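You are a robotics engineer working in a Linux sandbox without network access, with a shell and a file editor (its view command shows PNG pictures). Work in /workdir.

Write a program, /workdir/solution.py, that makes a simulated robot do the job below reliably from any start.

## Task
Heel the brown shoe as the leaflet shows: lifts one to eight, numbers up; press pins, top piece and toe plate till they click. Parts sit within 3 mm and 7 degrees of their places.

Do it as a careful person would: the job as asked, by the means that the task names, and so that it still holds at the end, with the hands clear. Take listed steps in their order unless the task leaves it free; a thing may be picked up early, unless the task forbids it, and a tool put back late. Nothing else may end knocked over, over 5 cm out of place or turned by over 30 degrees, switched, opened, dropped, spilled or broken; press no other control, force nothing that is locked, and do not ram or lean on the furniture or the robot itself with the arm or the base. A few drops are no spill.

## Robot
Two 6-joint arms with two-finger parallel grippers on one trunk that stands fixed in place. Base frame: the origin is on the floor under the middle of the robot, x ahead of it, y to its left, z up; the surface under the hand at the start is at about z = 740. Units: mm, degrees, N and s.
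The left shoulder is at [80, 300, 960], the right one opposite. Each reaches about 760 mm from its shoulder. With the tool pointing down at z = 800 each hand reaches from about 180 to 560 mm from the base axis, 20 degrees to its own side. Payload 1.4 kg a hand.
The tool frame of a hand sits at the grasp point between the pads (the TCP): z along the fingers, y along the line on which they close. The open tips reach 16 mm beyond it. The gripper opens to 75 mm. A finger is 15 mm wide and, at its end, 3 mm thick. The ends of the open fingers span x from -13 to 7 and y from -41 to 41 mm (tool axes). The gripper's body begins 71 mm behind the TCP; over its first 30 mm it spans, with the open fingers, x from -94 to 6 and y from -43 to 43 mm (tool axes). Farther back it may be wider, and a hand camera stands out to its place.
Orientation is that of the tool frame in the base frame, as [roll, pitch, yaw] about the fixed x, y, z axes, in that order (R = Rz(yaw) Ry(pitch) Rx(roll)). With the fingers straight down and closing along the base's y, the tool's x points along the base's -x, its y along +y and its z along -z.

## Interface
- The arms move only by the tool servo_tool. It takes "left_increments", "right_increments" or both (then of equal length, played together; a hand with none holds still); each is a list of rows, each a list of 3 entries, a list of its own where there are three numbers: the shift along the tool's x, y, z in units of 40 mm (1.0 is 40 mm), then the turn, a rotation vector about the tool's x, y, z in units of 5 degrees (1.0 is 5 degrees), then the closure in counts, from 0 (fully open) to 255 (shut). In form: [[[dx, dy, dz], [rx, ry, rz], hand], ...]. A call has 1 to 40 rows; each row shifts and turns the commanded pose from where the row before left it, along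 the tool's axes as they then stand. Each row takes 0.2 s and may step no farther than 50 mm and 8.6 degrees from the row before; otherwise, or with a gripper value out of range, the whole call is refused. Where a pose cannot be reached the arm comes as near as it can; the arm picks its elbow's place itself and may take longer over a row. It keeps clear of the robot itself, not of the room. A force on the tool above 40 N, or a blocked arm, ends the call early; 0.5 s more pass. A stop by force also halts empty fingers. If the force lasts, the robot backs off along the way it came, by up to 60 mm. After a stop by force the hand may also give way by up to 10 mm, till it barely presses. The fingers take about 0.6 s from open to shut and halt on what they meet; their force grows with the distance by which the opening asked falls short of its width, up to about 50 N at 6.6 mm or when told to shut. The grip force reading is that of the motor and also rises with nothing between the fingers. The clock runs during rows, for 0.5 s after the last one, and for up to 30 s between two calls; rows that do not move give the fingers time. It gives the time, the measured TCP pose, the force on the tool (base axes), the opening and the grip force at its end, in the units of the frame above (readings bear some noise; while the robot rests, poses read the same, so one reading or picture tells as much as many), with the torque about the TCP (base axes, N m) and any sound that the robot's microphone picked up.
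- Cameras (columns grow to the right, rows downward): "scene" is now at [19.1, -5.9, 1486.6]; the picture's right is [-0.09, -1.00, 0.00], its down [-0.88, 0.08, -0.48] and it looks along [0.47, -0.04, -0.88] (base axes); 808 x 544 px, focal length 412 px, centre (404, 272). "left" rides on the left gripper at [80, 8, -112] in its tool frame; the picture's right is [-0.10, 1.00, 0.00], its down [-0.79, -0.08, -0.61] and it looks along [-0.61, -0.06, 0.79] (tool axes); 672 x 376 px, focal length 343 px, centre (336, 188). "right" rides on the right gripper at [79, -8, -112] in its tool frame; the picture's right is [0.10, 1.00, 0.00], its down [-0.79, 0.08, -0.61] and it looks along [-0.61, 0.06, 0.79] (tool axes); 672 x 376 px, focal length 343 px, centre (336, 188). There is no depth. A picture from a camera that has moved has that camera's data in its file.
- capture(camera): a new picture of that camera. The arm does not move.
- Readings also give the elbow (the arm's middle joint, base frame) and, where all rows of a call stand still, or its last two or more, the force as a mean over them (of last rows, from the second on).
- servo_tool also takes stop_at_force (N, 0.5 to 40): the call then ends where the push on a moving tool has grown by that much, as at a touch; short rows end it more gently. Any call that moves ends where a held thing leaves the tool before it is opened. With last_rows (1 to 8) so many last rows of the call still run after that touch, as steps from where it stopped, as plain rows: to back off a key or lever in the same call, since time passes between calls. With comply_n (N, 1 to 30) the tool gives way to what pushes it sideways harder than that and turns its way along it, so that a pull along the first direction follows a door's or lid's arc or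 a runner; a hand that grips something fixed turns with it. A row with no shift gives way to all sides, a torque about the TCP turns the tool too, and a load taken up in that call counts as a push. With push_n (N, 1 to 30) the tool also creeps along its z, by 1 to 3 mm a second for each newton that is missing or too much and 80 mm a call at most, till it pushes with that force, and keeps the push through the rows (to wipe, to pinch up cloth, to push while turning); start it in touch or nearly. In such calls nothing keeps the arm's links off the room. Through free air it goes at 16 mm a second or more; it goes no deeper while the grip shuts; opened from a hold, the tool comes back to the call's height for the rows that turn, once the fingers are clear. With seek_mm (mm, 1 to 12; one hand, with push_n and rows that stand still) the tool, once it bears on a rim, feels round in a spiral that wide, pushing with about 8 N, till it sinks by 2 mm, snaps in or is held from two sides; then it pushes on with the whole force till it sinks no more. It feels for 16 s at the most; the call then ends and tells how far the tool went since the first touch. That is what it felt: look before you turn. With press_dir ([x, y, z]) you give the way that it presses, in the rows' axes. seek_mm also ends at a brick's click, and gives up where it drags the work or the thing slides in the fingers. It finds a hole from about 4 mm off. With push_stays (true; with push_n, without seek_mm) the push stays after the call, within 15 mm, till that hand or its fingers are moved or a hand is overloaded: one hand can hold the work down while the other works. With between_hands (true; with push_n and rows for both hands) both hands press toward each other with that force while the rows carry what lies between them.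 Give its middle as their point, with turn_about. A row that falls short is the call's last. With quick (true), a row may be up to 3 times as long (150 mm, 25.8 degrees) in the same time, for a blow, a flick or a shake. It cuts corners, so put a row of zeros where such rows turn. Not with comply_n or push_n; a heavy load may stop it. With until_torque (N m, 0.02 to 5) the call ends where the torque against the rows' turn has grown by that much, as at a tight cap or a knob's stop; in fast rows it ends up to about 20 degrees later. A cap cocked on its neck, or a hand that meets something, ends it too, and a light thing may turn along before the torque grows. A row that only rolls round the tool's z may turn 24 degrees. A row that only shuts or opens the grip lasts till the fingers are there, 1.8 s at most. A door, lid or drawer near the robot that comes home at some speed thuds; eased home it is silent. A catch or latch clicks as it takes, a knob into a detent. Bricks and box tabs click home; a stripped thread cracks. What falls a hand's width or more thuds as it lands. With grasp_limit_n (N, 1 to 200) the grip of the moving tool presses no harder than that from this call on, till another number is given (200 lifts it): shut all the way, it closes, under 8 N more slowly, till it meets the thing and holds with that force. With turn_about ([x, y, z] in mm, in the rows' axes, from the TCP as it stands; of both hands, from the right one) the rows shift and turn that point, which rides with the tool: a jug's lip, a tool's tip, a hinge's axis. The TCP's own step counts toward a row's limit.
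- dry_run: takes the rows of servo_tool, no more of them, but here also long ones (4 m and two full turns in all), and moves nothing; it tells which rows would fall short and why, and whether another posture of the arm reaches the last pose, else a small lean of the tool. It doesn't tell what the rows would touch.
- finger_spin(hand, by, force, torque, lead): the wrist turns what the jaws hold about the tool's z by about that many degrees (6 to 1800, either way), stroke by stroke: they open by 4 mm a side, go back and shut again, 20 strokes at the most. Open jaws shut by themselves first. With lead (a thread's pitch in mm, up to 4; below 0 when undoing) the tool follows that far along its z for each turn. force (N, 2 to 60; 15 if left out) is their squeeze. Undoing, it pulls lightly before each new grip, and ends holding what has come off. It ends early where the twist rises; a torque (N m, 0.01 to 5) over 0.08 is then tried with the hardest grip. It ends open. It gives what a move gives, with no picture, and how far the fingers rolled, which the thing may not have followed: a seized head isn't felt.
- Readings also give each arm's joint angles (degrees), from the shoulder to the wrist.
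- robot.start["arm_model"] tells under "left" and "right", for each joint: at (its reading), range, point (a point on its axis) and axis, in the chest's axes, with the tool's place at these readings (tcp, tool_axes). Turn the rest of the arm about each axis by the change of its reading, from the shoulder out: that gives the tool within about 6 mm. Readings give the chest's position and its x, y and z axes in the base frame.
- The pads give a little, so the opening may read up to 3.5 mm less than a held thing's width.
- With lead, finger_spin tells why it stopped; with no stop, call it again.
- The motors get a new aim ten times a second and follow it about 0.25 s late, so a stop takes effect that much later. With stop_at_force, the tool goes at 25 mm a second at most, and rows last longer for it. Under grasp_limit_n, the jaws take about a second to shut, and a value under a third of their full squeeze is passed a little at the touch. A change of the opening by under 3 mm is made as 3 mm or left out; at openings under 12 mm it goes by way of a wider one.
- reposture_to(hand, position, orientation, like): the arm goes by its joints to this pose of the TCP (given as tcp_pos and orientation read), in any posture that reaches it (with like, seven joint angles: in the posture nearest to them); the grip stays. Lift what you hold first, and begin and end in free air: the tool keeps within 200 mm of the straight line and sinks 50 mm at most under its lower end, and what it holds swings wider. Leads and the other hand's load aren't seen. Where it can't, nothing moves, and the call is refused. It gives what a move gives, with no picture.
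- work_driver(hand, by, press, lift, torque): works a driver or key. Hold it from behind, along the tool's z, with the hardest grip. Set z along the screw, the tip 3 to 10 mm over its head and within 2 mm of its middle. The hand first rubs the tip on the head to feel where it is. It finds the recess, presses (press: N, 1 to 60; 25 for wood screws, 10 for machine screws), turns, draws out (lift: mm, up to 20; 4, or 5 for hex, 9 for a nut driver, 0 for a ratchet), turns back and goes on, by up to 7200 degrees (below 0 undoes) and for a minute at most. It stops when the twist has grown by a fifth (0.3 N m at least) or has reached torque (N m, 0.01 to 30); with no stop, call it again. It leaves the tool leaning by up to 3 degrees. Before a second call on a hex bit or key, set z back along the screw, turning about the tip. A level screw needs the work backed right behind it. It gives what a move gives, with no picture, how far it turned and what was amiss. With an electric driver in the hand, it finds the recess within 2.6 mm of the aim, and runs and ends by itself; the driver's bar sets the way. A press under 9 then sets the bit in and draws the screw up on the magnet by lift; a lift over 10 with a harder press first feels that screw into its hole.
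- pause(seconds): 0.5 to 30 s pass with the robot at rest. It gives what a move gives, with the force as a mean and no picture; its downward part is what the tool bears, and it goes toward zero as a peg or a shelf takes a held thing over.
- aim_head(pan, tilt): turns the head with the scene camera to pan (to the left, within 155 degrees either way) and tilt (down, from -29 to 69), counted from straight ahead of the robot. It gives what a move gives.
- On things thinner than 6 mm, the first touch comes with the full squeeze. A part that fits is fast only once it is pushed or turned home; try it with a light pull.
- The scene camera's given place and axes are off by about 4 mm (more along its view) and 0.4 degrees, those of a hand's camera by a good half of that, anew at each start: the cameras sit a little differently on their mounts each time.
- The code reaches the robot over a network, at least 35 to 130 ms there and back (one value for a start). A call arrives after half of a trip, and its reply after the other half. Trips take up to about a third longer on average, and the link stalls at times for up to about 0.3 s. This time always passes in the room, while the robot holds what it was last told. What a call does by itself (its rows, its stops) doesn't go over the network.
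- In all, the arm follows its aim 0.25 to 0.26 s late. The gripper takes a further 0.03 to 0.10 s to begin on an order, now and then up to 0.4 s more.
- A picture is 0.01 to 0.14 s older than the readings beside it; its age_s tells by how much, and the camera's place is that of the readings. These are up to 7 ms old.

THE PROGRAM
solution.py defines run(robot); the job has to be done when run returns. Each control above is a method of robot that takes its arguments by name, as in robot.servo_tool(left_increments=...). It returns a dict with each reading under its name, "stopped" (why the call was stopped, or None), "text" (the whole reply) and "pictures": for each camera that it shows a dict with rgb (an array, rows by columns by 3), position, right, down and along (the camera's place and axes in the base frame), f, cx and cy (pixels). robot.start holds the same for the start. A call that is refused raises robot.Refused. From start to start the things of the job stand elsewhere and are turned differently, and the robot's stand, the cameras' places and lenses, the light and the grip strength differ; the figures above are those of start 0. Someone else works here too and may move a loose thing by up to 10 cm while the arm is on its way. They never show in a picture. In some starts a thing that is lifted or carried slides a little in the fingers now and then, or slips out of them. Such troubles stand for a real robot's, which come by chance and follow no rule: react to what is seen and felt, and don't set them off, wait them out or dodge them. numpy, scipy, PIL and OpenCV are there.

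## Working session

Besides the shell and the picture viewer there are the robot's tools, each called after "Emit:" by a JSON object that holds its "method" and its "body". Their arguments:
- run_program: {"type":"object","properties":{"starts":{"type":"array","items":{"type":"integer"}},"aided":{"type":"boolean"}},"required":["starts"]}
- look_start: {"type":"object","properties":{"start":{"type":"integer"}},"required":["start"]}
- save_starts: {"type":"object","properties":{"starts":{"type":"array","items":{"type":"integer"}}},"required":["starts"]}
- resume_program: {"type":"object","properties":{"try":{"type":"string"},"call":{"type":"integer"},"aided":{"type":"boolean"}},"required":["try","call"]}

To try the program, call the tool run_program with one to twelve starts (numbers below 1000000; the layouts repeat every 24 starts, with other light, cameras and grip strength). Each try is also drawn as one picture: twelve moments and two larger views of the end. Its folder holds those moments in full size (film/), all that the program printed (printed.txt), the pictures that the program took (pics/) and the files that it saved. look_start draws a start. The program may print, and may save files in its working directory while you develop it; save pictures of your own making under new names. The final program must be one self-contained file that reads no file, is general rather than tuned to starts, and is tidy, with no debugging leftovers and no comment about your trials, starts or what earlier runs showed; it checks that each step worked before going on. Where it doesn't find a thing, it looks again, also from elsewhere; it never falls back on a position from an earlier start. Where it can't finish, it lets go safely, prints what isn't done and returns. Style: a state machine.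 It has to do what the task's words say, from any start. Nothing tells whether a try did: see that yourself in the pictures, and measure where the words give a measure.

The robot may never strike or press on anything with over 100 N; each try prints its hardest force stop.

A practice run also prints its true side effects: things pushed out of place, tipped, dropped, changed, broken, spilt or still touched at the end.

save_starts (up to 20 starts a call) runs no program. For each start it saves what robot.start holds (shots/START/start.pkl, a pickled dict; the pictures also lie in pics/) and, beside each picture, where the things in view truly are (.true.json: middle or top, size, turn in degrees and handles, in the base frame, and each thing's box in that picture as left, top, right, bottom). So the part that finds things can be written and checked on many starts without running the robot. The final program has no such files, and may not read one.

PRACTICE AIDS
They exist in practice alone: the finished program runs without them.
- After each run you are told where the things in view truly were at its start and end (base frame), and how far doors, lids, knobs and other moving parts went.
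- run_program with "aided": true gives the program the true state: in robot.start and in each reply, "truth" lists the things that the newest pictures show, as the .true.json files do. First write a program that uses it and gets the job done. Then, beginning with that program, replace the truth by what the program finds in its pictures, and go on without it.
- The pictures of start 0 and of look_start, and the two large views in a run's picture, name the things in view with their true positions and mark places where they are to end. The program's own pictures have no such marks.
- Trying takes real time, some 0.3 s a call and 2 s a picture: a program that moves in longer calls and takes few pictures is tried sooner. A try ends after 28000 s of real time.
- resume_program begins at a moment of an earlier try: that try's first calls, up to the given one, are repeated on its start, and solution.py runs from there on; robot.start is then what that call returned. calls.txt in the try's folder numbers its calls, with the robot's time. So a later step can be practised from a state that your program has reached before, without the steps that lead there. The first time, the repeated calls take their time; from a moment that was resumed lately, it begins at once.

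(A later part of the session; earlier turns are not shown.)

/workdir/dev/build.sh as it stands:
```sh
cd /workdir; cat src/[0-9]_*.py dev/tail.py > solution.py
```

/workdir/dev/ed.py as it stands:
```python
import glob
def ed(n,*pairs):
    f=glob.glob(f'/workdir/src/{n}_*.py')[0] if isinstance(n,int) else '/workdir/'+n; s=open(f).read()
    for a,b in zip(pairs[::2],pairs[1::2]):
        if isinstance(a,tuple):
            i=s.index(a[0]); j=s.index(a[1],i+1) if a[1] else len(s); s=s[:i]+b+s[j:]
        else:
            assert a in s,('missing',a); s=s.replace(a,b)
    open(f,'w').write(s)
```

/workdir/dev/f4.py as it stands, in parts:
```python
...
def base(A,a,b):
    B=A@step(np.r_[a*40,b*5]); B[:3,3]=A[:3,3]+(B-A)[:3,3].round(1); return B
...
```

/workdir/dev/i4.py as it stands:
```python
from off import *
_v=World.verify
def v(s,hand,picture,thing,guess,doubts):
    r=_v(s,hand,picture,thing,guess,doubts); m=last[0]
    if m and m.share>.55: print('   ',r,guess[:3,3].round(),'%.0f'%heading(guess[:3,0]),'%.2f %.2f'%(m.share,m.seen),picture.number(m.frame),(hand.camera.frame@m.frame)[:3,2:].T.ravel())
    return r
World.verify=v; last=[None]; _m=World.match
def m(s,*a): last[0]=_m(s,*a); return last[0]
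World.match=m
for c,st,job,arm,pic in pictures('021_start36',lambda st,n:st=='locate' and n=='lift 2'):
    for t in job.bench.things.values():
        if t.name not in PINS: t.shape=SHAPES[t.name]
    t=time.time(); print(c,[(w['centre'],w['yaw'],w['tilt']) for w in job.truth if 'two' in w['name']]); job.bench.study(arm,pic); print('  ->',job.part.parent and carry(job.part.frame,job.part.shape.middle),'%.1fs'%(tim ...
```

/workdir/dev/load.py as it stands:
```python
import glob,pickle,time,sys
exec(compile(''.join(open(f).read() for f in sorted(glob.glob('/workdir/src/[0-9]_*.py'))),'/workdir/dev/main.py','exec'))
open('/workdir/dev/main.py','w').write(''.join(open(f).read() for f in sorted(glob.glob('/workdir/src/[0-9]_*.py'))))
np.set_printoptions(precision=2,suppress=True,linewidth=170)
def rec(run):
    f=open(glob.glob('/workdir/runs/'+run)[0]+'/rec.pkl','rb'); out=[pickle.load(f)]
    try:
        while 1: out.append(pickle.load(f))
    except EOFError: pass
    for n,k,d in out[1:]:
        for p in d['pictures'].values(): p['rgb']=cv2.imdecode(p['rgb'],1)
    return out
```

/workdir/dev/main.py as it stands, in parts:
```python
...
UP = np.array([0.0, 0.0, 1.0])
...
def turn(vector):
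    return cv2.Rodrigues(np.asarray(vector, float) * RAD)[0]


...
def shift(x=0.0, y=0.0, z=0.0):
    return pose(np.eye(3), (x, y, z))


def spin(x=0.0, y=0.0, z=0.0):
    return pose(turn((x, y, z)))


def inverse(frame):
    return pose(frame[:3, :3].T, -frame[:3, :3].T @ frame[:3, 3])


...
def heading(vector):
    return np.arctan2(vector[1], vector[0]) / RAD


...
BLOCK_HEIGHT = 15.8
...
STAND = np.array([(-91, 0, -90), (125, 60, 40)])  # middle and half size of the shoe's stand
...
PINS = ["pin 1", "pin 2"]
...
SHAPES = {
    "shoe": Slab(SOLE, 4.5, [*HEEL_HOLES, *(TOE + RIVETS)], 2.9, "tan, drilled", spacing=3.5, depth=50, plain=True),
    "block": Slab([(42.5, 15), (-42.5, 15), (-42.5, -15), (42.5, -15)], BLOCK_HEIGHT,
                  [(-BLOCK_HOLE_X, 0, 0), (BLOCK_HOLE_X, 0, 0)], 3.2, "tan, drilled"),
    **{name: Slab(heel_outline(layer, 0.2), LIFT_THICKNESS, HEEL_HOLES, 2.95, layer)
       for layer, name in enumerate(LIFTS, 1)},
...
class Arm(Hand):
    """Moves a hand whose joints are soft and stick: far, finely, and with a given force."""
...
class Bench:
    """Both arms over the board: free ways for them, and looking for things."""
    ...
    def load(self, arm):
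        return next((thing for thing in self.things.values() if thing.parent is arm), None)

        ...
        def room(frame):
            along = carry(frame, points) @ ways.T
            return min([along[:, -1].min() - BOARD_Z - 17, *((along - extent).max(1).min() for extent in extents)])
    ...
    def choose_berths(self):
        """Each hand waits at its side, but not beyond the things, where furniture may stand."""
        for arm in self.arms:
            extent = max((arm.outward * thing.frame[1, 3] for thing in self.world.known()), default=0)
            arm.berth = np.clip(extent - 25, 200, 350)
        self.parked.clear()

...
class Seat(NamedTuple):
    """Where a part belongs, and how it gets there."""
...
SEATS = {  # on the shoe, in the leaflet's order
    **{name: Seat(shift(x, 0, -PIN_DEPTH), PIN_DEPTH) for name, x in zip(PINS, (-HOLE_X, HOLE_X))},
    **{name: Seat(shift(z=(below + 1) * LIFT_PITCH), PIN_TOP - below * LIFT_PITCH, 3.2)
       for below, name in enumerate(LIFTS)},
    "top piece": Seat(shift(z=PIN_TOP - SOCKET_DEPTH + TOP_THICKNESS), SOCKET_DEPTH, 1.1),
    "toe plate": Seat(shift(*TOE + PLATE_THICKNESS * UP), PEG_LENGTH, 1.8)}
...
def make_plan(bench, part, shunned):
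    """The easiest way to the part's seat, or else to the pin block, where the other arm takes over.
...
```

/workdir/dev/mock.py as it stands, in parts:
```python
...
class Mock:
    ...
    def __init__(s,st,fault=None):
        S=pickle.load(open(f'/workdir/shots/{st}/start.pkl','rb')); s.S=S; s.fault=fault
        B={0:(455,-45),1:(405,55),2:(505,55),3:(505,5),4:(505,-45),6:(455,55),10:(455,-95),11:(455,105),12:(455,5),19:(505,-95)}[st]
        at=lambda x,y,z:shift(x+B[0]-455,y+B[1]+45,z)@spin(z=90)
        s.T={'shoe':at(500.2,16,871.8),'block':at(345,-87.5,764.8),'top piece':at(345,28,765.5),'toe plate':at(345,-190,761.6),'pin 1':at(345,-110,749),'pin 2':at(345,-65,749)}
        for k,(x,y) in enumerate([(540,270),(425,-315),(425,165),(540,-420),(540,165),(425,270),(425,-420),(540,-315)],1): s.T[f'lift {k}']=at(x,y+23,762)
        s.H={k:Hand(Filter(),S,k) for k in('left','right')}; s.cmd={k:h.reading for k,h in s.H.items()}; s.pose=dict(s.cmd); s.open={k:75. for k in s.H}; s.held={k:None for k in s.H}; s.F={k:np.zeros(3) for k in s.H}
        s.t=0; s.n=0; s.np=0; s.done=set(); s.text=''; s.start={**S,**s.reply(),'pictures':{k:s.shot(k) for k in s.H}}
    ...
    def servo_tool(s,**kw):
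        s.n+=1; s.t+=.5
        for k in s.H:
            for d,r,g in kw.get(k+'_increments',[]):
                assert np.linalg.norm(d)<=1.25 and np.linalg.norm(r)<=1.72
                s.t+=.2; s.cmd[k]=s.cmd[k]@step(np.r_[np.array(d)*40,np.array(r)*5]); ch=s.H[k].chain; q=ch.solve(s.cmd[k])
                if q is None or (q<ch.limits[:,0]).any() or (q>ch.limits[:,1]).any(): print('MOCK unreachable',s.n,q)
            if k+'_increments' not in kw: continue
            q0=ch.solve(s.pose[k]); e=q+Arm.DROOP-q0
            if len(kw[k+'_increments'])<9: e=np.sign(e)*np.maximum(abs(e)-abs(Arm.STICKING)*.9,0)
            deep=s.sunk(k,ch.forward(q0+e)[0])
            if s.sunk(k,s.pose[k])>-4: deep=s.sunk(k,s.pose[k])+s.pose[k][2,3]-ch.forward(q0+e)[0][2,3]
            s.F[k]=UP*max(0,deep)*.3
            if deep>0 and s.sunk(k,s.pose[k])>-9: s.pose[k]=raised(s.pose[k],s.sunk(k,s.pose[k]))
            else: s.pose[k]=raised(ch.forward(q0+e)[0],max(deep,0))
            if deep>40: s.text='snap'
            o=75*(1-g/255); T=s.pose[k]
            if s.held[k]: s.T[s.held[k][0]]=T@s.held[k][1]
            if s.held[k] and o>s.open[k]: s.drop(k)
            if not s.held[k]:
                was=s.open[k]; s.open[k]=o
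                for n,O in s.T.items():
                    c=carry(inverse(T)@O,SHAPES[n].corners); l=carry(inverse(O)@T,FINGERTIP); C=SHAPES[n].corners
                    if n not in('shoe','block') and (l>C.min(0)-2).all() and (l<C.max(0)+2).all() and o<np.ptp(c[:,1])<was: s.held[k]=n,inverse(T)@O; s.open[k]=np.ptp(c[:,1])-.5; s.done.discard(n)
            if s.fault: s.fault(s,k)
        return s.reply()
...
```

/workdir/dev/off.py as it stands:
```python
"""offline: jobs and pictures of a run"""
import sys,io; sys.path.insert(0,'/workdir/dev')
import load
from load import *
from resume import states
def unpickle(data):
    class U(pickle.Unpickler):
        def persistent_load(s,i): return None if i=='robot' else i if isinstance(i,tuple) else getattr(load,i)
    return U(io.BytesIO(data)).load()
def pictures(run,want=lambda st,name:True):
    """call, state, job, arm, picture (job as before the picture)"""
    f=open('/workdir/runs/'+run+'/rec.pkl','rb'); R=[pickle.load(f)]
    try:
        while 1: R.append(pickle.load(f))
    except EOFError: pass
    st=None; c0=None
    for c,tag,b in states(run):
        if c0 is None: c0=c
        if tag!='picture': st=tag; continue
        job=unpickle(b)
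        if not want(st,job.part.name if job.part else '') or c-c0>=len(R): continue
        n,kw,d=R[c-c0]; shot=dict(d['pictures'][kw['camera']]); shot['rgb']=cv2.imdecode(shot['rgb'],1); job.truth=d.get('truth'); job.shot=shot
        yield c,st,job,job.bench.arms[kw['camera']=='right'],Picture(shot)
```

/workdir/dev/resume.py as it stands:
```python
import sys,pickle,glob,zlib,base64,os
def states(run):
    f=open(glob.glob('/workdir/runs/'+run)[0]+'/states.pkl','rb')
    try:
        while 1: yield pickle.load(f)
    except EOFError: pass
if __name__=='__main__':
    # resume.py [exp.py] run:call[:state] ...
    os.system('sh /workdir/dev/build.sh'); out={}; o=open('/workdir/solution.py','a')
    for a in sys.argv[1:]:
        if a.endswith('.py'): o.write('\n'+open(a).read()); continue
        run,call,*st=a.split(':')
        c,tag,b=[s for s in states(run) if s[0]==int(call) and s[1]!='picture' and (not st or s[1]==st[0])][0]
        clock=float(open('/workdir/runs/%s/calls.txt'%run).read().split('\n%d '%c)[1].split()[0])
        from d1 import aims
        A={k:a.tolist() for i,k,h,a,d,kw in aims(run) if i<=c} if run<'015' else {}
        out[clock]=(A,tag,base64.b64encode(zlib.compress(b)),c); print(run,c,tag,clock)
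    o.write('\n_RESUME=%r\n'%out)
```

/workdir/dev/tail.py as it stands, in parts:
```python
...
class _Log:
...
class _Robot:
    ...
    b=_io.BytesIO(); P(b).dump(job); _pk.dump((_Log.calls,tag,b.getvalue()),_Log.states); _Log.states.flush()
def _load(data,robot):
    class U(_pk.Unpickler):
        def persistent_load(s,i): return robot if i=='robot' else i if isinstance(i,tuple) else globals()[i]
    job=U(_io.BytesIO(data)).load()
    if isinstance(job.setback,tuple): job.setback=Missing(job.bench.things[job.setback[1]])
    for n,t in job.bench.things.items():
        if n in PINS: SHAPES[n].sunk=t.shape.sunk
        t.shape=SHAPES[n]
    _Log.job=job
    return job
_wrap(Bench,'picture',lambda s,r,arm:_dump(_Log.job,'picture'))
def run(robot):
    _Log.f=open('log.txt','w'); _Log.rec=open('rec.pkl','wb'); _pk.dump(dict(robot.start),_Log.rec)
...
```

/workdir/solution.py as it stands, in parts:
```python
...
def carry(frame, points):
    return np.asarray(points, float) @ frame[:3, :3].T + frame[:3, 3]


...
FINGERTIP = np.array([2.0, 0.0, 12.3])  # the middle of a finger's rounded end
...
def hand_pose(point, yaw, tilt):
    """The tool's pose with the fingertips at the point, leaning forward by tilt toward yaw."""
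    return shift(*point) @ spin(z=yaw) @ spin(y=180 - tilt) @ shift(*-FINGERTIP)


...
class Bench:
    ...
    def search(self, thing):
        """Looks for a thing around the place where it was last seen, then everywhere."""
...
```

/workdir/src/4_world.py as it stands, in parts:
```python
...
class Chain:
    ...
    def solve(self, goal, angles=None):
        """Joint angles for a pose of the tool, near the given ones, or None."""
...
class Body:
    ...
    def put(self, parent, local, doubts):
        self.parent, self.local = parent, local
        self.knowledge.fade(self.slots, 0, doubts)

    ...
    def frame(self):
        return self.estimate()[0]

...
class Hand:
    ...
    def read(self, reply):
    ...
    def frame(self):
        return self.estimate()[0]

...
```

```bash
cd /workdir/dev; cat > /tmp/e.py <<'EOF'
import sys; sys.path.insert(0,'/workdir/dev')
from ed import ed
ed('dev/off.py',"def unpickle(data):\n","class _Seat(Seat):\n    def __new__(c,*a): return Seat(*a[:3])\ndef unpickle(data):\n","else getattr(load,i)","else _Seat if i=='Seat' else getattr(load,i)",
"    return U(io.BytesIO(data)).load()","""    job=U(io.BytesIO(data)).load()
    for t in job.bench.things.values():
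        if t.name not in PINS: t.shape=SHAPES[t.name]
    return job""")
ed('dev/tail.py',"def _load(data,robot):\n","class _Seat(Seat):\n    def __new__(c,*a): return Seat(*a[:3])\ndef _load(data,robot):\n","else globals()[i]","else _Seat if i=='Seat' else globals()[i]",
"    _Log.job=job\n    return job","""    _Log.job=job
    if hasattr(job,'presses'): job.touch_ups=job.presses
    if job.plan and job.plan.seat.entry and job.part.name not in PINS: job.plan=job.plan._replace(seat=SEATS[job.part.name])
    return job""")
EOF
python /tmp/e.py; python i4.py
```

```text
131 [([470.0, 30.0, 884.0], -90.0, 8)]
    False [539. 240. 763.] 96 0.72 1.00 None [  0.09  -0.12   0.99 543.3  239.62 757.89]
    False [713. 320. 763.] 54 0.64 1.00 None [  0.18  -0.04   0.98 713.82 323.38 769.87]
    True [475.  26. 884.] 96 0.97 0.97 2 [  0.01   0.16   0.99 472.5   28.18 887.79]
  -> [472.48  38.72 886.07] 0.7s
133 [([470.0, 30.0, 884.0], -90.0, 8)]
    False [ 543. -346.  760.] 90 0.84 1.00 4 [   0.     -0.      1.    548.77 -347.88  752.97]
    False [ 539. -334.  760.] 102 0.76 1.00 4 [  -0.     -0.      1.    542.7  -340.    759.63]
    False [ 540. -341.  763.] 90 0.84 1.00 4 [  -0.02   -0.03    1.    544.33 -343.4   757.31]
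    False [541. 239. 763.] 96 0.72 1.00 None [  0.09  -0.08   0.99 543.19 238.83 759.63]
    False [ 539. -329.  763.] 102 0.76 1.00 None [  -0.04   -0.07    1.    536.31 -334.43  765.59]
    True [475.  26. 884.] 102 0.95 0.86 2 [ -0.02   0.13   0.99 475.67  27.79 884.38]
  -> [475.53  38.37 882.99] 0.5s
135 [([470.0, 30.0, 884.0], -90.0, 8)]
    False [713. 321. 760.] -132 0.59 1.00 None [ -0.     0.     1.   710.06 317.91 761.08]
    False [710. 319. 763.] -132 0.65 1.00 None [ -0.07   0.02   1.   710.78 318.1  760.3 ]
    False [712. 322. 763.] 60 0.59 1.00 None [  0.03   0.06   1.   715.99 319.1  770.71]
    False [832. 256. 763.] 30 0.59 1.00 None [ -0.12   0.09   0.99 831.63 255.9  765.94]
    False [610. 221. 884.] -150 0.61 1.00 None [ -0.18  -0.27   0.95 610.22 215.28 883.8 ]
    False [585. 146. 884.] -156 0.61 1.00 None [ -0.26  -0.47   0.84 587.69 146.07 881.37]
    False [582.  91. 884.] 6 0.60 1.00 None [ -0.14  -0.31   0.94 583.68  90.19 873.9 ]
    False [552.  37. 900.] -84 0.70 1.00 None [ -0.32   0.02   0.95 555.9   36.16 903.01]
    False [616. 215. 900.] -144 0.63 1.00 None [ -0.23  -0.44   0.87 615.45 212.74 895.74]
    False [593. 203. 900.] -156 0.59 1.00 None [ -0.1   -0.22   0.97 593.2  202.62 895.77]
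    False [550.  27. 914.] -174 0.56 1.00 None [ -0.11  -0.02   0.99 547.84  28.94 918.91]
    False [551.  37. 914.] -78 0.57 1.00 None [ -0.29  -0.08   0.95 549.52  36.46 908.02]
    False [531.  82. 914.] 96 0.57 1.00 None [ -0.12  -0.07   0.99 526.5   80.12 925.63]
    False [ 583. -116.  914.] 156 0.58 1.00 None [   0.07    0.18    0.98  580.79 -113.58  922.88]
  -> None 3.3s
138 [([470.0, 30.0, 884.0], -90.0, 8)]
    False [ 543. -346.  760.] 84 0.81 1.00 4 [  -0.      0.      1.    557.02 -348.58  741.13]
    False [736. -82. 760.] 90 0.57 0.89 None [ -0.    -0.     1.   735.61 -80.54 760.2 ]
    False [ 539. -339.  763.] 96 0.76 1.00 4 [  -0.15   -0.14    0.98  542.07 -341.7   759.62]
    False [ 550. -231.  763.] -162 0.57 0.98 None [  -0.08    0.12    0.99  551.31 -233.76  752.66]
    False [732. -83. 763.] 90 0.64 0.85 None [  0.03   0.12   0.99 731.63 -77.63 763.83]
    False [497.  63. 884.] 96 0.91 0.53 None [  0.01  -0.04   1.   496.45  62.26 883.17]
    False [486.  34. 884.] 174 0.63 0.93 None [ -0.01  -0.02   1.   485.29  37.98 881.61]
    False [ 439. -293.  884.] -6 0.57 0.97 None [   0.03   -0.28    0.96  444.34 -295.31  885.86]
    False [ 573. -165.  900.] 96 0.76 1.00 None [  -0.25   -0.07    0.96  576.79 -165.64  900.16]
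    False [ 432. -151.  900.] 90 0.60 0.92 None [   0.21   -0.03    0.98  430.58 -153.37  906.49]
    False [519.  59. 900.] -120 0.58 0.74 None [ -0.18  -0.29   0.94 527.86  53.09 891.55]
    False [ 556. -174.  914.] 96 0.72 1.00 None [  -0.21   -0.2     0.96  552.03 -168.21  916.11]
    False [472.  -5. 914.] 180 0.62 1.00 None [  0.13   0.45   0.88 473.1   -9.29 914.19]
  -> None 2.2s
140 [([470.0, 30.0, 884.0], -90.0, 8)]
    False [ 425. -340.  760.] 90 0.87 1.00 7 [  -0.     -0.      1.    426.64 -334.88  765.36]
    False [ 545. -346.  760.] 90 0.76 1.00 4 [   0.     -0.      1.    551.94 -347.47  750.64]
    False [348.  70. 760.] 96 0.60 1.00 None [  0.    -0.     1.   347.72  68.04 764.48]
    False [425. 246. 763.] 90 0.94 1.00 3 [  0.05   0.02   1.   429.4  250.47 758.88]
    False [ 539. -342.  763.] 90 0.78 1.00 None [  -0.07   -0.07    1.    539.35 -339.84  759.94]
    False [ 422. -340.  763.] 96 0.84 1.00 7 [  -0.     -0.02    1.    425.87 -334.21  766.36]
    False [425. 243. 763.] -90 0.59 1.00 None [  0.02   0.02   1.   425.61 247.37 762.78]
    False [351. 141. 884.] -96 0.57 1.00 None [ -0.22  -0.04   0.97 355.76 141.35 892.5 ]
    False [338. 143. 884.] -90 0.56 0.91 None [  0.06  -0.15   0.99 336.95 140.46 883.33]
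    False [392. -55. 884.] 90 0.58 1.00 None [  0.01  -0.     1.   385.26 -52.6  889.61]
    False [341. 114. 900.] 90 0.59 0.75 None [ -0.42  -0.2    0.89 342.49 120.19 902.9 ]
    False [375. -58. 900.] 90 0.57 1.00 None [ -0.02   0.05   1.   375.65 -59.68 903.54]
    False [ 375. -218.  900.] 12 0.66 0.92 None [  -0.23   -0.06    0.97  377.88 -213.37  887.85]
    False [307. -45. 914.] 84 0.58 1.00 None [  0.25   0.23   0.94 304.55 -42.74 916.26]
    False [366. -58. 914.] 0 0.57 1.00 None [  0.02   0.01   1.   364.27 -57.29 914.07]
    False [325. 116. 914.] -96 0.60 0.85 None [ -0.28  -0.14   0.95 317.41 116.6  901.77]
  -> None 2.9s
142 [([470.0, 30.0, 884.0], -90.0, 8)]
    False [425. 244. 763.] 90 0.98 0.71 3 [  0.07   0.02   1.   425.65 245.69 762.78]
    False [477.  71. 763.] 180 0.57 0.60 None [  0.02   0.08   1.   479.57  68.58 768.62]
    False [664. -48. 884.] -78 0.59 1.00 None [  0.07   0.13   0.99 660.55 -48.58 888.58]
    False [456. 151. 884.] 90 0.59 1.00 None [ -0.14  -0.15   0.98 457.35 146.24 879.97]
    False [ 613. -244.  884.] 108 0.60 1.00 None [  -0.19   -0.07    0.98  611.33 -239.85  878.96]
    False [448. 146. 900.] -90 0.68 1.00 None [ -0.04  -0.21   0.98 453.91 139.08 899.99]
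    False [626.  -6. 914.] -162 0.66 1.00 None [ -0.2   -0.18   0.96 623.98  -6.37 905.52]
    False [426. -35. 914.] -90 0.57 1.00 None [ -0.23   0.12   0.96 424.07 -31.72 908.09]
    False [ 512. -204.  914.] 90 0.56 1.00 None [   0.17   -0.05    0.98  510.44 -202.47  911.28]
  -> None 2.5s
144 [([470.0, 30.0, 884.0], -90.0, 8)]
    False [424. 245. 763.] 90 0.93 1.00 3 [  0.05   0.02   1.   428.09 251.71 755.83]
    False [541. 239. 763.] 96 0.70 1.00 None [  0.09  -0.09   0.99 542.7  239.89 758.35]
    False [424. 246. 763.] -90 0.69 1.00 None [  0.08  -0.     1.   424.31 244.67 764.45]
    False [543. 239. 763.] -168 0.59 1.00 None [  0.03  -0.09   1.   541.2  245.07 764.08]
    True [476.  25. 884.] 102 0.99 0.91 2 [  0.     0.14   0.99 474.11  27.56 885.77]
  -> [473.5   37.98 884.75] 0.6s
146 [([470.0, 30.0, 884.0], -90.0, 8)]
    False [556. 252. 763.] 168 1.00 0.23 None [  0.02  -0.03   1.   557.12 251.53 761.86]
    False [424. 246. 763.] 90 1.00 0.59 3 [  0.08   0.01   1.   424.3  246.76 762.41]
    False [497.  66. 884.] 90 0.93 0.53 None [  0.01  -0.06   1.   497.94  65.44 882.39]
    True [475.  25. 884.] 102 0.92 0.94 2 [  0.     0.13   0.99 473.7   28.55 885.49]
  -> [473.66  39.28 883.91] 0.7s
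148 [([470.0, 30.0, 884.0], -90.0, 8)]
    False [ 431. -336.  760.] 180 0.65 0.87 None [  -0.      0.      1.    431.14 -334.64  759.91]
    False [ 533. -236.  760.] 0 0.58 1.00 None [  -0.      0.      1.    530.91 -233.9   761.03]
    False [485.  76. 760.] 180 0.92 0.31 None [ -0.     0.     1.   486.77  74.62 759.81]
    False [ 437. -334.  763.] 180 0.71 0.88 None [   0.03   -0.12    0.99  435.73 -338.42  754.99]
    False [ 537. -226.  763.] -84 0.62 1.00 None [  -0.13    0.03    0.99  535.28 -224.45  758.26]
    False [483.  72. 763.] 180 0.64 1.00 None [  0.02  -0.01   1.   483.84  70.07 763.94]
    False [ 382. -349.  884.] 0 0.67 1.00 None [  -0.08   -0.08    0.99  383.37 -354.43  877.08]
    False [ 352. -349.  884.] 0 0.61 1.00 None [  -0.02   -0.23    0.97  345.9  -349.05  890.3 ]
    False [ 437. -210.  884.] -90 0.56 1.00 None [   0.04   -0.04    1.    436.79 -208.03  884.48]
    False [ 387. -155.  900.] 0 0.69 0.47 None [   0.06   -0.04    1.    386.34 -156.62  902.33]
  -> None 2.1s
150 [([470.0, 30.0, 884.0], -90.0, 8)]
    False [350.  78. 760.] -174 0.69 1.00 None [ -0.     0.     1.   351.02  79.38 757.4 ]
    False [ 351. -111.  760.] -96 0.61 1.00 None [   0.     -0.      1.    357.58 -111.87  751.16]
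    False [424. 246. 763.] 90 0.98 0.80 3 [  0.04   0.02   1.   424.61 246.52 763.69]
    False [350.  70. 763.] 90 0.69 1.00 None [  0.18  -0.     0.98 350.04  66.46 767.11]
    False [ 349. -111.  763.] -96 0.63 1.00 None [  -0.05   -0.13    0.99  353.26 -112.57  757.6 ]
    False [348.  76. 763.] -174 0.69 1.00 None [  0.07   0.04   1.   353.49  72.85 766.69]
    False [ 362. -110.  884.] 90 0.67 0.92 None [   0.02    0.03    1.    357.65 -108.68  888.49]
    False [ 264. -102.  884.] 90 0.59 0.85 None [  -0.03   -0.18    0.98  260.85 -103.95  884.83]
    False [ 317. -293.  884.] 180 0.55 1.00 None [  -0.04    0.34    0.94  323.5  -288.77  878.75]
    False [ 343. -108.  900.] 90 0.61 0.47 None [ -0.46   0.13   0.88 342.51 -97.51 896.81]
    False [343. -90. 900.] 90 0.74 0.52 None [  0.04   0.04   1.   343.51 -88.89 903.08]
    False [ 343. -101.  900.] -90 0.59 0.84 None [ -0.02  -0.08   1.   342.87 -97.34 901.19]
    False [ 324. -107.  914.] 90 0.60 0.72 None [  -0.04   -0.05    1.    329.07 -107.76  913.82]
    False [ 267. -103.  914.] 84 0.61 0.74 None [  -0.07   -0.1     0.99  271.5  -104.12  907.91]
    False [ 242. -101.  914.] 90 0.58 0.88 None [  -0.07   -0.02    1.    243.97 -104.03  909.1 ]
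  -> None 2.3s
153 [([470.0, 30.0, 884.0], -90.0, 8)]
    False [537. 242. 763.] 90 0.69 1.00 None [  0.11  -0.     0.99 543.94 241.67 756.78]
    False [666. 222. 763.] -84 0.64 1.00 None [ -0.18  -0.09   0.98 664.55 222.17 765.11]
    True [474.  31. 884.] 102 1.00 1.00 2 [ -0.     0.15   0.99 473.48  27.66 886.33]
  -> [473.46  38.07 884.59] 0.7s
155 [([470.0, 30.0, 884.0], -90.0, 8)]
    False [ 545. -344.  760.] 90 0.83 1.00 4 [  -0.     -0.      1.    549.25 -346.85  753.89]
    False [485.  79. 760.] -90 0.62 0.56 None [ -0.     0.     1.   485.71  80.83 758.95]
    False [ 539. -331.  760.] 108 0.68 1.00 4 [   0.     -0.      1.    538.48 -334.12  764.41]
    False [425. 246. 763.] 90 0.92 1.00 3 [  0.05   0.03   1.   429.93 250.07 756.95]
    False [ 541. -340.  763.] 90 0.73 1.00 None [  -0.03   -0.05    1.    541.4  -339.51  760.08]
    False [ 536. -329.  763.] 108 0.67 1.00 4 [   0.03   -0.04    1.    535.38 -331.45  767.45]
    False [483.  80. 763.] -90 0.58 1.00 None [ -0.02  -0.01   1.   484.76  80.39 759.45]
    False [473.  28. 884.] 102 1.00 0.40 2 [ -0.03   0.09   1.   475.83  28.47 885.41]
    False [286. -13. 900.] 90 0.56 1.00 None [  0.07  -0.03   1.   281.6  -16.39 906.64]
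  -> None 2.6s
157 [([470.0, 30.0, 884.0], -90.0, 8)]
    False [ 544. -339.  760.] 90 0.86 0.82 4 [   0.      0.      1.    544.02 -340.06  758.89]
    False [831. 356. 760.] -114 0.62 1.00 None [ -0.    -0.     1.   832.78 354.82 760.12]
    False [ 544. -324.  760.] 108 0.74 0.79 4 [   0.      0.      1.    540.94 -329.94  765.64]
    False [ 542. -336.  763.] 90 0.92 0.80 4 [   0.06    0.02    1.    543.73 -336.26  761.18]
    False [826. 355. 763.] -114 0.66 1.00 None [ -0.03  -0.04   1.   829.17 353.27 761.82]
    False [ 543. -323.  763.] 108 0.74 0.82 4 [  -0.17   -0.02    0.99  541.55 -324.65  769.56]
    True [475.  29. 884.] 102 1.00 0.97 2 [  0.01   0.15   0.99 473.19  28.34 887.1 ]
  -> [473.14  38.89 885.46] 0.6s
159 [([470.0, 30.0, 884.0], -90.0, 8)]
    False [ 545. -343.  760.] 90 0.81 1.00 4 [   0.     -0.      1.    548.93 -345.18  752.84]
    False [ 427. -339.  760.] 90 0.62 0.89 None [  -0.      0.      1.    424.89 -337.05  761.73]
    False [ 539. -333.  760.] 102 0.68 1.00 4 [  -0.     -0.      1.    542.5  -336.5   760.44]
    False [ 541. -231.  760.] 90 0.83 0.62 6 [  -0.     -0.      1.    545.13 -232.62  760.  ]
    False [ 542. -339.  763.] 90 0.82 1.00 4 [   0.03   -0.01    1.    546.22 -340.08  757.23]
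    False [ 426. -337.  763.] 90 0.70 0.89 None [  -0.01    0.02    1.    424.04 -334.82  763.16]
    False [ 537. -328.  763.] 102 0.69 1.00 None [  -0.05   -0.09    1.    535.69 -329.96  767.54]
    False [ 538. -229.  763.] 90 0.91 0.62 6 [  -0.04   -0.06    1.    540.77 -228.17  766.18]
    True [475.  27. 884.] 96 0.93 0.95 2 [  0.01   0.14   0.99 473.94  27.87 886.38]
  -> [473.67  38.44 884.9 ] 0.5s
161 [([470.0, 30.0, 884.0], -90.0, 8)]
    False [809. 206. 760.] 0 0.63 1.00 None [  0.     0.     1.   806.54 205.97 757.43]
    False [823. 349. 760.] -108 0.62 0.94 None [  0.     0.     1.   818.89 357.99 771.34]
    False [821. 349. 763.] -108 0.64 0.94 None [  0.03   0.03   1.   817.4  357.57 772.95]
    False [805. 205. 763.] 0 0.71 1.00 None [ -0.14   0.14   0.98 803.44 205.95 759.41]
    False [694. 263. 763.] 102 0.65 0.97 None [  0.04   0.08   1.   697.95 263.83 761.86]
    False [610. 191. 884.] -168 0.67 1.00 None [ -0.19  -0.12   0.97 611.61 190.37 880.04]
    True [473.  28. 884.] 96 0.99 1.00 2 [  0.     0.15   0.99 473.21  28.25 887.08]
  -> [473.13  38.77 885.43] 0.6s
163 [([470.0, 30.0, 884.0], -90.0, 8)]
    False [424. 246. 763.] 90 0.92 1.00 3 [  0.03   0.03   1.   428.83 246.41 755.75]
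    False [535. 240. 763.] 78 0.68 1.00 None [  0.05   0.02   1.   537.09 240.91 763.37]
    False [422. 342. 763.] 90 0.67 0.92 None [  0.09  -0.13   0.99 425.8  342.59 756.6 ]
    False [430. 246. 763.] -174 0.62 1.00 None [ -0.13   0.03   0.99 428.1  246.1  763.22]
    False [420. 418. 884.] 90 0.63 0.68 None [  0.28  -0.04   0.96 413.56 421.93 887.52]
    False [401.  42. 884.] 108 0.64 1.00 None [ -0.23  -0.04   0.97 399.91  35.38 887.83]
    False [392. 394. 914.] 90 0.62 0.59 None [ -0.13  -0.26   0.96 387.77 388.94 903.14]
  -> None 2.6s
165 [([470.0, 30.0, 884.0], -90.0, 8)]
    False [490.  80. 760.] -90 0.59 0.61 None [  0.    -0.     1.   488.65  81.69 760.73]
    False [420. 341. 763.] 84 0.76 0.94 None [  0.07  -0.12   0.99 421.44 338.35 762.38]
    False [486.  81. 763.] -90 0.59 1.00 None [  0.17   0.01   0.99 484.37  82.14 769.38]
    False [352.  83. 884.] 90 0.57 1.00 None [  0.21   0.06   0.98 354.59  82.34 887.62]
    False [352.  91. 884.] -90 0.68 0.88 None [  0.29   0.     0.96 353.23  91.42 886.48]
    False [371. 152. 884.] 180 0.58 0.83 None [ -0.18   0.08   0.98 368.28 153.67 881.94]
    False [276. 247. 900.] 0 0.63 0.83 None [ -0.01  -0.14   0.99 275.26 243.34 900.47]
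    False [316. 139. 914.] 90 0.58 0.80 None [  0.03  -0.01   1.   313.43 139.16 915.52]
  -> None 2.4s
```

```bash
cd /workdir/dev; echo "Job.MOST_SETBACKS=4" >> tail.py; sed -i 's/if len(kw\[k+._increments.\])<9: e=/if len(kw[k+"_increments"])<9: e=/' mock.py; python - <<'EOF'
s=open('mock.py').read()
s=s.replace("            for d,r,g in kw.get(k+'_increments',[]):","            Q=[]\n            for d,r,g in kw.get(k+'_increments',[]):").replace("q=ch.solve(s.cmd[k])\n","q=ch.solve(s.cmd[k]); Q.append(q)\n")
s=s.replace("""            if len(kw[k+"_increments"])<9: e=np.sign(e)*np.maximum(abs(e)-abs(Arm.STICKING)*.9,0)""","""            shaken=np.zeros(6,bool) if len(Q)<9 else (Q[-2]-Q[-1])*(Q[-3]-Q[-1])<-.03
            e=np.where(shaken,e,np.sign(e)*np.maximum(abs(e)-abs(Arm.STICKING)*.9,0))""")
open('mock.py','w').write(s)
EOF
sh build.sh; python mock.py 1 & python mock.py 19; wait; grep -h "plan\|XX\|Trace" /tmp/mock1/log.txt | cut -c1-170;  grep -h "XX\|Trace" /tmp/mock19/log.txt | cut -c1-170
```

```text
mock 19 done 12 calls 181 pics 99 sim 364 real 38
mock 1 done 12 calls 224 pics 111 sim 432 real 39
[16 16] plan pin 1 left tilt 22 yaw -53 z 749.1 to shoe [ 53.  27. 116.  15.  90.   0.] [27. 26. 89. 43. 90. -0.]
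[42 47] plan pin 2 left tilt 23 yaw -49 z 749.1 to shoe [ 49.  20. 126.  10.  90.  -0.] [24. 24. 92. 42. 90. -0.]
[68 78] plan lift 1 left tilt 22 yaw -0 z 763.5 to shoe [-14.  39. 101.  18.  85. -13.] [25. 26. 94. 40. 99. 24.]
[85 101] plan lift 2 right tilt 26 yaw -0 z 761.9 to block [ 23.  21. 135.   1. 100.  21.] [ 55.  28. 121.   6.  97.  13.]
[98 120] plan lift 2 left tilt 22 yaw 40 z 769.2 to shoe [ 55.  35. 106.  41. 112.  95.] [25. 26. 93. 41. 99. 24.]
[117 147] plan lift 3 left tilt 22 yaw -0 z 762.8 to shoe [  1.  19. 136.   3.  90.   1.] [26. 26. 92. 42. 99. 24.]
[134 168] plan lift 4 right tilt 6 yaw 0 z 762.1 to block [ 1. 50. 80. 44. 90.  1.] [50. 40. 96. 39. 95. 50.]
[149 192] plan lift 4 left tilt 10 yaw -0 z 769.3 to shoe [ 49.  35. 106.  32.  98.  49.] [24. 36. 74. 61. 94. 23.]
[169 219] plan lift 5 left tilt 22 yaw -0 z 762.6 to shoe [  1.  37. 105.  15.  90.   1.] [ 26.  25.  91.  44. 100.  24.]
[186 240] plan lift 6 left tilt 22 yaw -0 z 762.4 to shoe [-19.  22. 132.   5.  83. -17.] [ 26.  25.  90.  45. 100.  24.]
[203 262] plan lift 7 right tilt 6 yaw -0 z 762.0 to block [  1.  29. 118.  27.  90.   1.] [50. 40. 96. 39. 95. 50.]
[218 284] plan lift 7 left tilt 10 yaw -0 z 769.3 to shoe [ 49.  35. 106.  32.  98.  49.] [24. 37. 70. 64. 94. 24.]
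[239 312] plan lift 8 right tilt 6 yaw 0 z 762.4 to block [14. 53. 75. 46. 92. 13.] [50. 40. 96. 39. 95. 50.]
[254 338] plan lift 8 left tilt 10 yaw -0 z 769.3 to shoe [ 49.  35. 106.  32.  98.  49.] [24. 37. 69. 65. 94. 24.]
[275 365] plan top piece left tilt 10 yaw -0 z 766.0 to shoe [ 34.  22. 129.  21.  96.  34.] [24. 37. 67. 67. 94. 24.]
[301 391] plan toe plate right tilt 10 yaw -0 z 761.9 to shoe [ 39.  26. 123.  23.  96.  39.] [26. 40. 63. 68. 94. 25.]
```

```bash
cd /workdir/dev; cat > mc.py <<'EOF'
"""planner under perturbed arm errors"""
from off import *
E=[]
for d in sorted(glob.glob('/workdir/runs/021_*')):
    job=unpickle(list(states(d.split('/')[-1]))[-1][2])
    for a in job.bench.arms: v=a.knowledge.values; E.append((v[a.offsets],v[a.sag],v[a.base]))
rng=np.random.default_rng(int(sys.argv[1])); MOVE=float(sys.argv[3]) if len(sys.argv)>3 else 0
if sys.argv[1]=='0': print([np.r_[np.mean(x,0),np.std(x,0)] for x in zip(*E)])
class R: start=pickle.load(open('/workdir/shots/0/start.pkl','rb'))
for B in [(455,-45),(405,55),(505,55),(505,5),(505,-45),(455,55),(455,-95),(455,105),(455,5),(505,-95)]:
    fails=[]; hand=0; tilts=[]; t0=time.time()
    for it in range(int(sys.argv[2])):
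        b=Bench(R); room=b.world.room
        for a in b.arms:
            for sl,X in zip((a.offsets,a.sag,a.base),zip(*E)): room.values[sl]=np.mean(X,0)+1.2*np.std(X,0)*rng.normal(size=len(X[0]))
        at=lambda x,y,z:shift(x+B[0]-455,y+B[1]+45,z)@spin(z=90)
        T={'shoe':at(500.2,16,871.8),'block':at(345,-87.5,764.8),'top piece':at(345,28,765.5),'toe plate':at(345,-190,761.6)}
        for k,(x,y) in enumerate([(540,270),(425,-315),(425,165),(540,-420),(540,165),(425,270),(425,-420),(540,-315)],1): T[f'lift {k}']=at(x,y+23,762)
        for n,F in T.items(): b.things[n].put(room,F,np.ones(6))
        for p,x in zip(b.pins,(-22.5,22.5)): p.put(b.block,shift(x,0,-BLOCK_HEIGHT),np.ones(6))
        b.choose_berths()
        for n in SEATS:
            part=b.things[n]; leg=0; d=np.zeros(2)
            if MOVE and n not in PINS:
                while 1:
                    d=turn(UP*rng.uniform(0,360))[:2,0]*rng.uniform(30,MOVE); F=shift(*d)@part.frame@spin(z=rng.uniform(-30,30))
                    if (np.abs((inverse(b.shoe.frame)@F)[:2,3]-STAND[0,:2])>STAND[1,:2]+25).any(): break
                part.put(room,F,np.ones(6))
            try:
                while 1:
                    p=make_plan(b,part,[]); tilts.append(90-heading(np.r_[np.linalg.norm(p.grasp[:2,2])*np.sign(-p.grasp[2,0]),-p.grasp[2,2]]))
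                    if p.base is b.shoe: break
                    part.put(room,p.base.frame@p.seat.frame,np.ones(6)); leg+=1; hand+=1
            except Setback: fails.append('%s/%d%s'%(n,leg,d.round() if MOVE else ''))
            part.put(b.shoe,SEATS[n].frame,np.ones(6))
    print(B,'handovers %.1f tilt %.0f..%.0f'%(hand/(it+1),min(tilts),max(tilts)),fails,'%.0fs'%(time.time()-t0),flush=True)
EOF
python mc.py 0 6 > /tmp/a.txt & python mc.py 1 6; wait; cat /tmp/a.txt
```

```text
(455, -45) handovers 0.0 tilt 22..38 [] 22s
(405, 55) handovers 3.2 tilt -2..42 ['toe plate/1', 'toe plate/1', 'toe plate/1', 'toe plate/1'] 20s
(505, 55) handovers 4.0 tilt 22..30 [] 27s
(505, 5) handovers 4.0 tilt 22..38 [] 27s
(505, -45) handovers 2.8 tilt 22..42 [] 26s
(455, 55) handovers 4.0 tilt 6..26 [] 27s
(455, -95) handovers 0.0 tilt 22..38 [] 22s
(455, 105) handovers 4.0 tilt 10..30 [] 26s
(455, 5) handovers 0.7 tilt 22..42 [] 22s
(505, -95) handovers 4.0 tilt 22..38 [] 29s
[array([ 0.05,  0.04, -0.12,  0.48,  0.29,  0.06,  0.36,  0.35,  0.44,  1.81,  1.19,  2.15]), array([ 0.  , -0.3 , -0.28, -0.36, -0.29, -0.14,  0.  ,  0.3 ,  0.46,  0.59,  0.4 ,  0.18]), array([ 2.31,  1.23,  1.71, 10.19,  2.88,  2.25])]
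(455, -45) handovers 0.0 tilt 22..38 [] 21s
(405, 55) handovers 4.3 tilt 2..42 ['lift 2/1', 'lift 4/1', 'lift 7/1', 'lift 8/1', 'top piece/1', 'lift 7/1', 'lift 8/1', 'toe plate/1', 'lift 2/1'] 21s
(505, 55) handovers 4.0 tilt 22..30 [] 27s
(505, 5) handovers 4.0 tilt 22..38 [] 27s
(505, -45) handovers 1.7 tilt 22..42 [] 24s
(455, 55) handovers 4.0 tilt 10..26 [] 26s
(455, -95) handovers 0.0 tilt 22..38 [] 22s
(455, 105) handovers 4.0 tilt 10..26 [] 26s
(455, 5) handovers 1.2 tilt 18..42 [] 22s
(505, -95) handovers 2.0 tilt 22..42 [] 26s
```

```bash
cd /workdir; cat src/[0-9]_*.py > solution.py; cat >> solution.py <<'EOF'

def run(robot):
    import re
    b=Bench(robot); first=True
    for a,y,yaw in ((b.arms[1],-90,0),(b.arms[0],13,0),(b.arms[0],130,0),(b.arms[0],220,0),(b.arms[0],13,-40)):
        for tilt in (0,10,20,30):
            s=''
            for z in (750,765,780,800,830,880,950):
                P=[a.reading]+[hand_pose((330-4*i,y,z),yaw,tilt) for i in range(40)]
                rows=[[(d[:3]/40).tolist(),(d[3:]/5).tolist(),0] for d in map(step_between,P,P[1:])]
                t=robot.dry_run(**{a.name+'_increments':rows})['text']
                if first: print(t[:700]); first=False
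                m=re.search(r"row (\d+): the arm would meet[^;]*; short by ([\d.]+)",t)
                if m: T=P[int(m[1])]; c=carry(T,(80,0,-112)); s+=' | %d: tip %d cam %d,%d (%s)'%(z,carry(T,FINGERTIP)[0],c[0],c[2],m[2][:-2])
                else: s+=' | -'
            print(a.name[0],y,yaw,tilt,s)
EOF
```

```text
(no output)
```

Emit:
{"method": "run_program", "body": {"starts": [1], "aided": true}}

```text
start 1: the program ran to its end; ended at 12 s after 140 calls; force stops 0; side effects: none; picture: runs/023_start1/film.png
truly, at the start (base frame, mm): number one heel lift middle [490.0, 405.0, 760.0], turned -90.0 degrees; number two heel lift middle [375.0, -181.0, 760.0], turned -90.0 degrees; number three heel lift middle [375.0, 297.0, 760.0], turned -90.0 degrees; number four heel lift middle [490.0, -289.0, 760.0], turned -90.0 degrees; number five heel lift middle [490.0, 295.0, 760.0], turned -90.0 degrees; number six heel lift middle [375.0, 398.0, 760.0], turned -90.0 degrees; number seven heel lift middle [375.0, -293.0, 760.0], turned -90.0 degrees; number eight heel lift middle [490.0, -189.0, 760.0], turned -90.0 degrees; rubber top piece middle [295.0, 130.0, 762.0], turned -90.0 degrees; brown lasted shoe middle [450.0, 25.0, 828.0], turned -90.0 degrees; heel building board middle [405.0, 55.0, 752.0], turned -90.0 degrees; blue sock middle [656.0, -369.0, 743.0], its own corners (two of the hem, then the upper outer ends) [[597.0, -511.0, 745.0], [727.0, -379.0, 744.0], [672.0, -205.0, 745.0], [614.0, -227.0, 748.0]], the middle of its top edge [643.0, -389.0, 743.0], 100% lying open; yellow duster middle [733.0, 409.0, 756.0], its own corners [[834.0, 457.0, 741.0], [808.0, 344.0, 741.0], [743.0, 309.0, 771.0], [621.0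, 414.0, 741.0]], 36% lying open; right-foot sandal sole middle [505.0, 260.0, 524.0], turned 90.0 degrees; right-foot cork footbed middle [505.0, 392.0, 514.0], turned 90.0 degrees; blue sock middle [761.0, -369.0, 743.0], its own corners (two of the hem, then the upper outer ends) [[702.0, -512.0, 744.0], [832.0, -379.0, 744.0], [777.0, -205.0, 745.0], [719.0, -227.0, 748.0]], the middle of its top edge [748.0, -389.0, 743.0], 100% lying open
truly, at the end (base frame, mm): number one heel lift middle [490.0, 405.0, 760.0], turned -90.0 degrees; number two heel lift middle [375.0, -181.0, 760.0], turned -90.0 degrees; number three heel lift middle [375.0, 297.0, 760.0], turned -90.0 degrees; number four heel lift middle [490.0, -289.0, 760.0], turned -90.0 degrees; number five heel lift middle [490.0, 295.0, 760.0], turned -90.0 degrees; number six heel lift middle [375.0, 398.0, 760.0], turned -90.0 degrees; number seven heel lift middle [375.0, -293.0, 760.0], turned -90.0 degrees; number eight heel lift middle [490.0, -189.0, 760.0], turned -90.0 degrees; rubber top piece middle [295.0, 130.0, 762.0], turned -90.0 degrees; brown lasted shoe middle [450.0, 25.0, 828.0], turned -90.0 degrees; heel building board middle [405.0, 55.0, 752.0], turned -90.0 degrees; blue sock middle [656.0, -369.0, 743.0], its own corners (two of the hem, then the upper outer ends) [[597.0, -511.0, 745.0], [727.0, -379.0, 744.0], [672.0, -205.0, 745.0], [614.0, -227.0, 748.0]], the middle of its top edge [643.0, -389.0, 743.0], 100% lying open; yellow duster middle [733.0, 409.0, 756.0], its own corners [[834.0, 457.0, 741.0], [808.0, 344.0, 741.0], [743.0, 309.0, 771.0], [621.0, 414.0, 741.0]], 36% lying open; right-foot sandal sole middle [505.0, 260.0, 524.0], turned 90.0 degrees;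 right-foot cork footbed middle [505.0, 392.0, 514.0], turned 90.0 degrees; blue sock middle [761.0, -369.0, 743.0], its own corners (two of the hem, then the upper outer ends) [[702.0, -512.0, 744.0], [832.0, -379.0, 744.0], [777.0, -205.0, 745.0], [719.0, -227.0, 748.0]], the middle of its top edge [748.0, -389.0, 743.0], 100% lying open
: tip 314 cam 184,833 (5) | 780: tip 314 cam 184,848 (5) | 800: tip 294 cam 164,868 (5) | 830: tip 182 cam 52,898 (5) | - | -
l 13 0 0  | - | - | - | - | - | - | -
l 13 0 10  | 750: tip 274 cam 175,858 (3) | 765: tip 178 cam 79,873 (5) | 780: tip 174 cam 75,888 (7) | - | - | - | -
l 13 0 20  | 750: tip 298 cam 182,840 (7) | 765: tip 298 cam 182,855 (7) | 780: tip 194 cam 78,870 (4) | 800: tip 186 cam 70,890 (5) | 830: tip 174 cam 58,920 (6) | - | -
l 13 0 30  | 750: tip 314 cam 184,818 (5) | 765: tip 314 cam 184,833 (5) | 780: tip 314 cam 184,848 (5) | 800: tip 294 cam 164,868 (5) | 830: tip 182 cam 52,898 (5) | - | -
l 130 0 0  | - | - | - | - | - | - | -
l 130 0 10  | 750: tip 270 cam 171,858 (7) | 765: tip 178 cam 79,873 (5) | 780: tip 174 cam 75,888 (7) | - | - | - | -
l 130 0 20  | 750: tip 298 cam 182,840 (7) | 765: tip 298 cam 182,855 (7) | 780: tip 194 cam 78,870 (4) | 800: tip 186 cam 70,890 (5) | 830: tip 174 cam 58,920 (7) | - | -
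l 130 0 30  | 750: tip 314 cam 184,818 (5) | 765: tip 314 cam 184,833 (5) | 780: tip 314 cam 184,848 (5) | 800: tip 294 cam 164,868 (6) | 830: tip 182 cam 52,898 (4) | - | -
l 220 0 0  | 750: tip 190 cam 111,874 (4) | 765: tip 178 cam 99,889 (4) | - | - | - | - | -
l 220 0 10  | 750: tip 270 cam 171,858 (7) | 765: tip 210 cam 111,873 (7) | 780: tip 202 cam 103,888 (4) | 800: tip 174 cam 75,908 (6) | 830: tip 178 cam 79,938 (6) | - | -
l 220 0 20  | 750: tip 298 cam 182,840 (7) | 765: tip 298 cam 182,855 (7) | 780: tip 238 cam 122,870 (4) | 800: tip 222 cam 106,890 (7) | 830: tip 174 cam 58,920 (7) | 880: tip 194 cam 78,970 (6) | -
l 220 0 30  | 750: tip 314 cam 184,818 (5) | 765: tip 314 cam 184,833 (5) | 780: tip 314 cam 184,848 (5) | 800: tip 294 cam 164,868 (6) | 830: tip 234 cam 104,898 (4) | 880: tip 238 cam 108,948 (3) | -
l 13 -40 0  | 750: tip 206 cam 146,874 (3) | 765: tip 206 cam 146,889 (3) | 780: tip 206 cam 146,904 (3) | 800: tip 202 cam 142,924 (4) | 830: tip 194 cam 134,954 (4) | - | -
l 13 -40 10  | 750: tip 246 cam 170,858 (5) | 765: tip 214 cam 138,873 (3) | 780: tip 214 cam 138,888 (4) | 800: tip 210 cam 134,908 (3) | 830: tip 198 cam 122,938 (4) | - | -
l 13 -40 20  | 750: tip 266 cam 177,840 (5) | 765: tip 266 cam 177,855 (5) | 780: tip 226 cam 137,870 (3) | 800: tip 218 cam 129,890 (6) | 830: tip 202 cam 113,920 (5) | - | -
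l 13 -40 30  | 750: tip 278 cam 178,818 (4) | 765: tip 278 cam 178,833 (4) | 780: tip 278 cam 178,848 (4) | 800: tip 262 cam 162,868 (7) | 830: tip 210 cam 110,898 (4) | - | -
```

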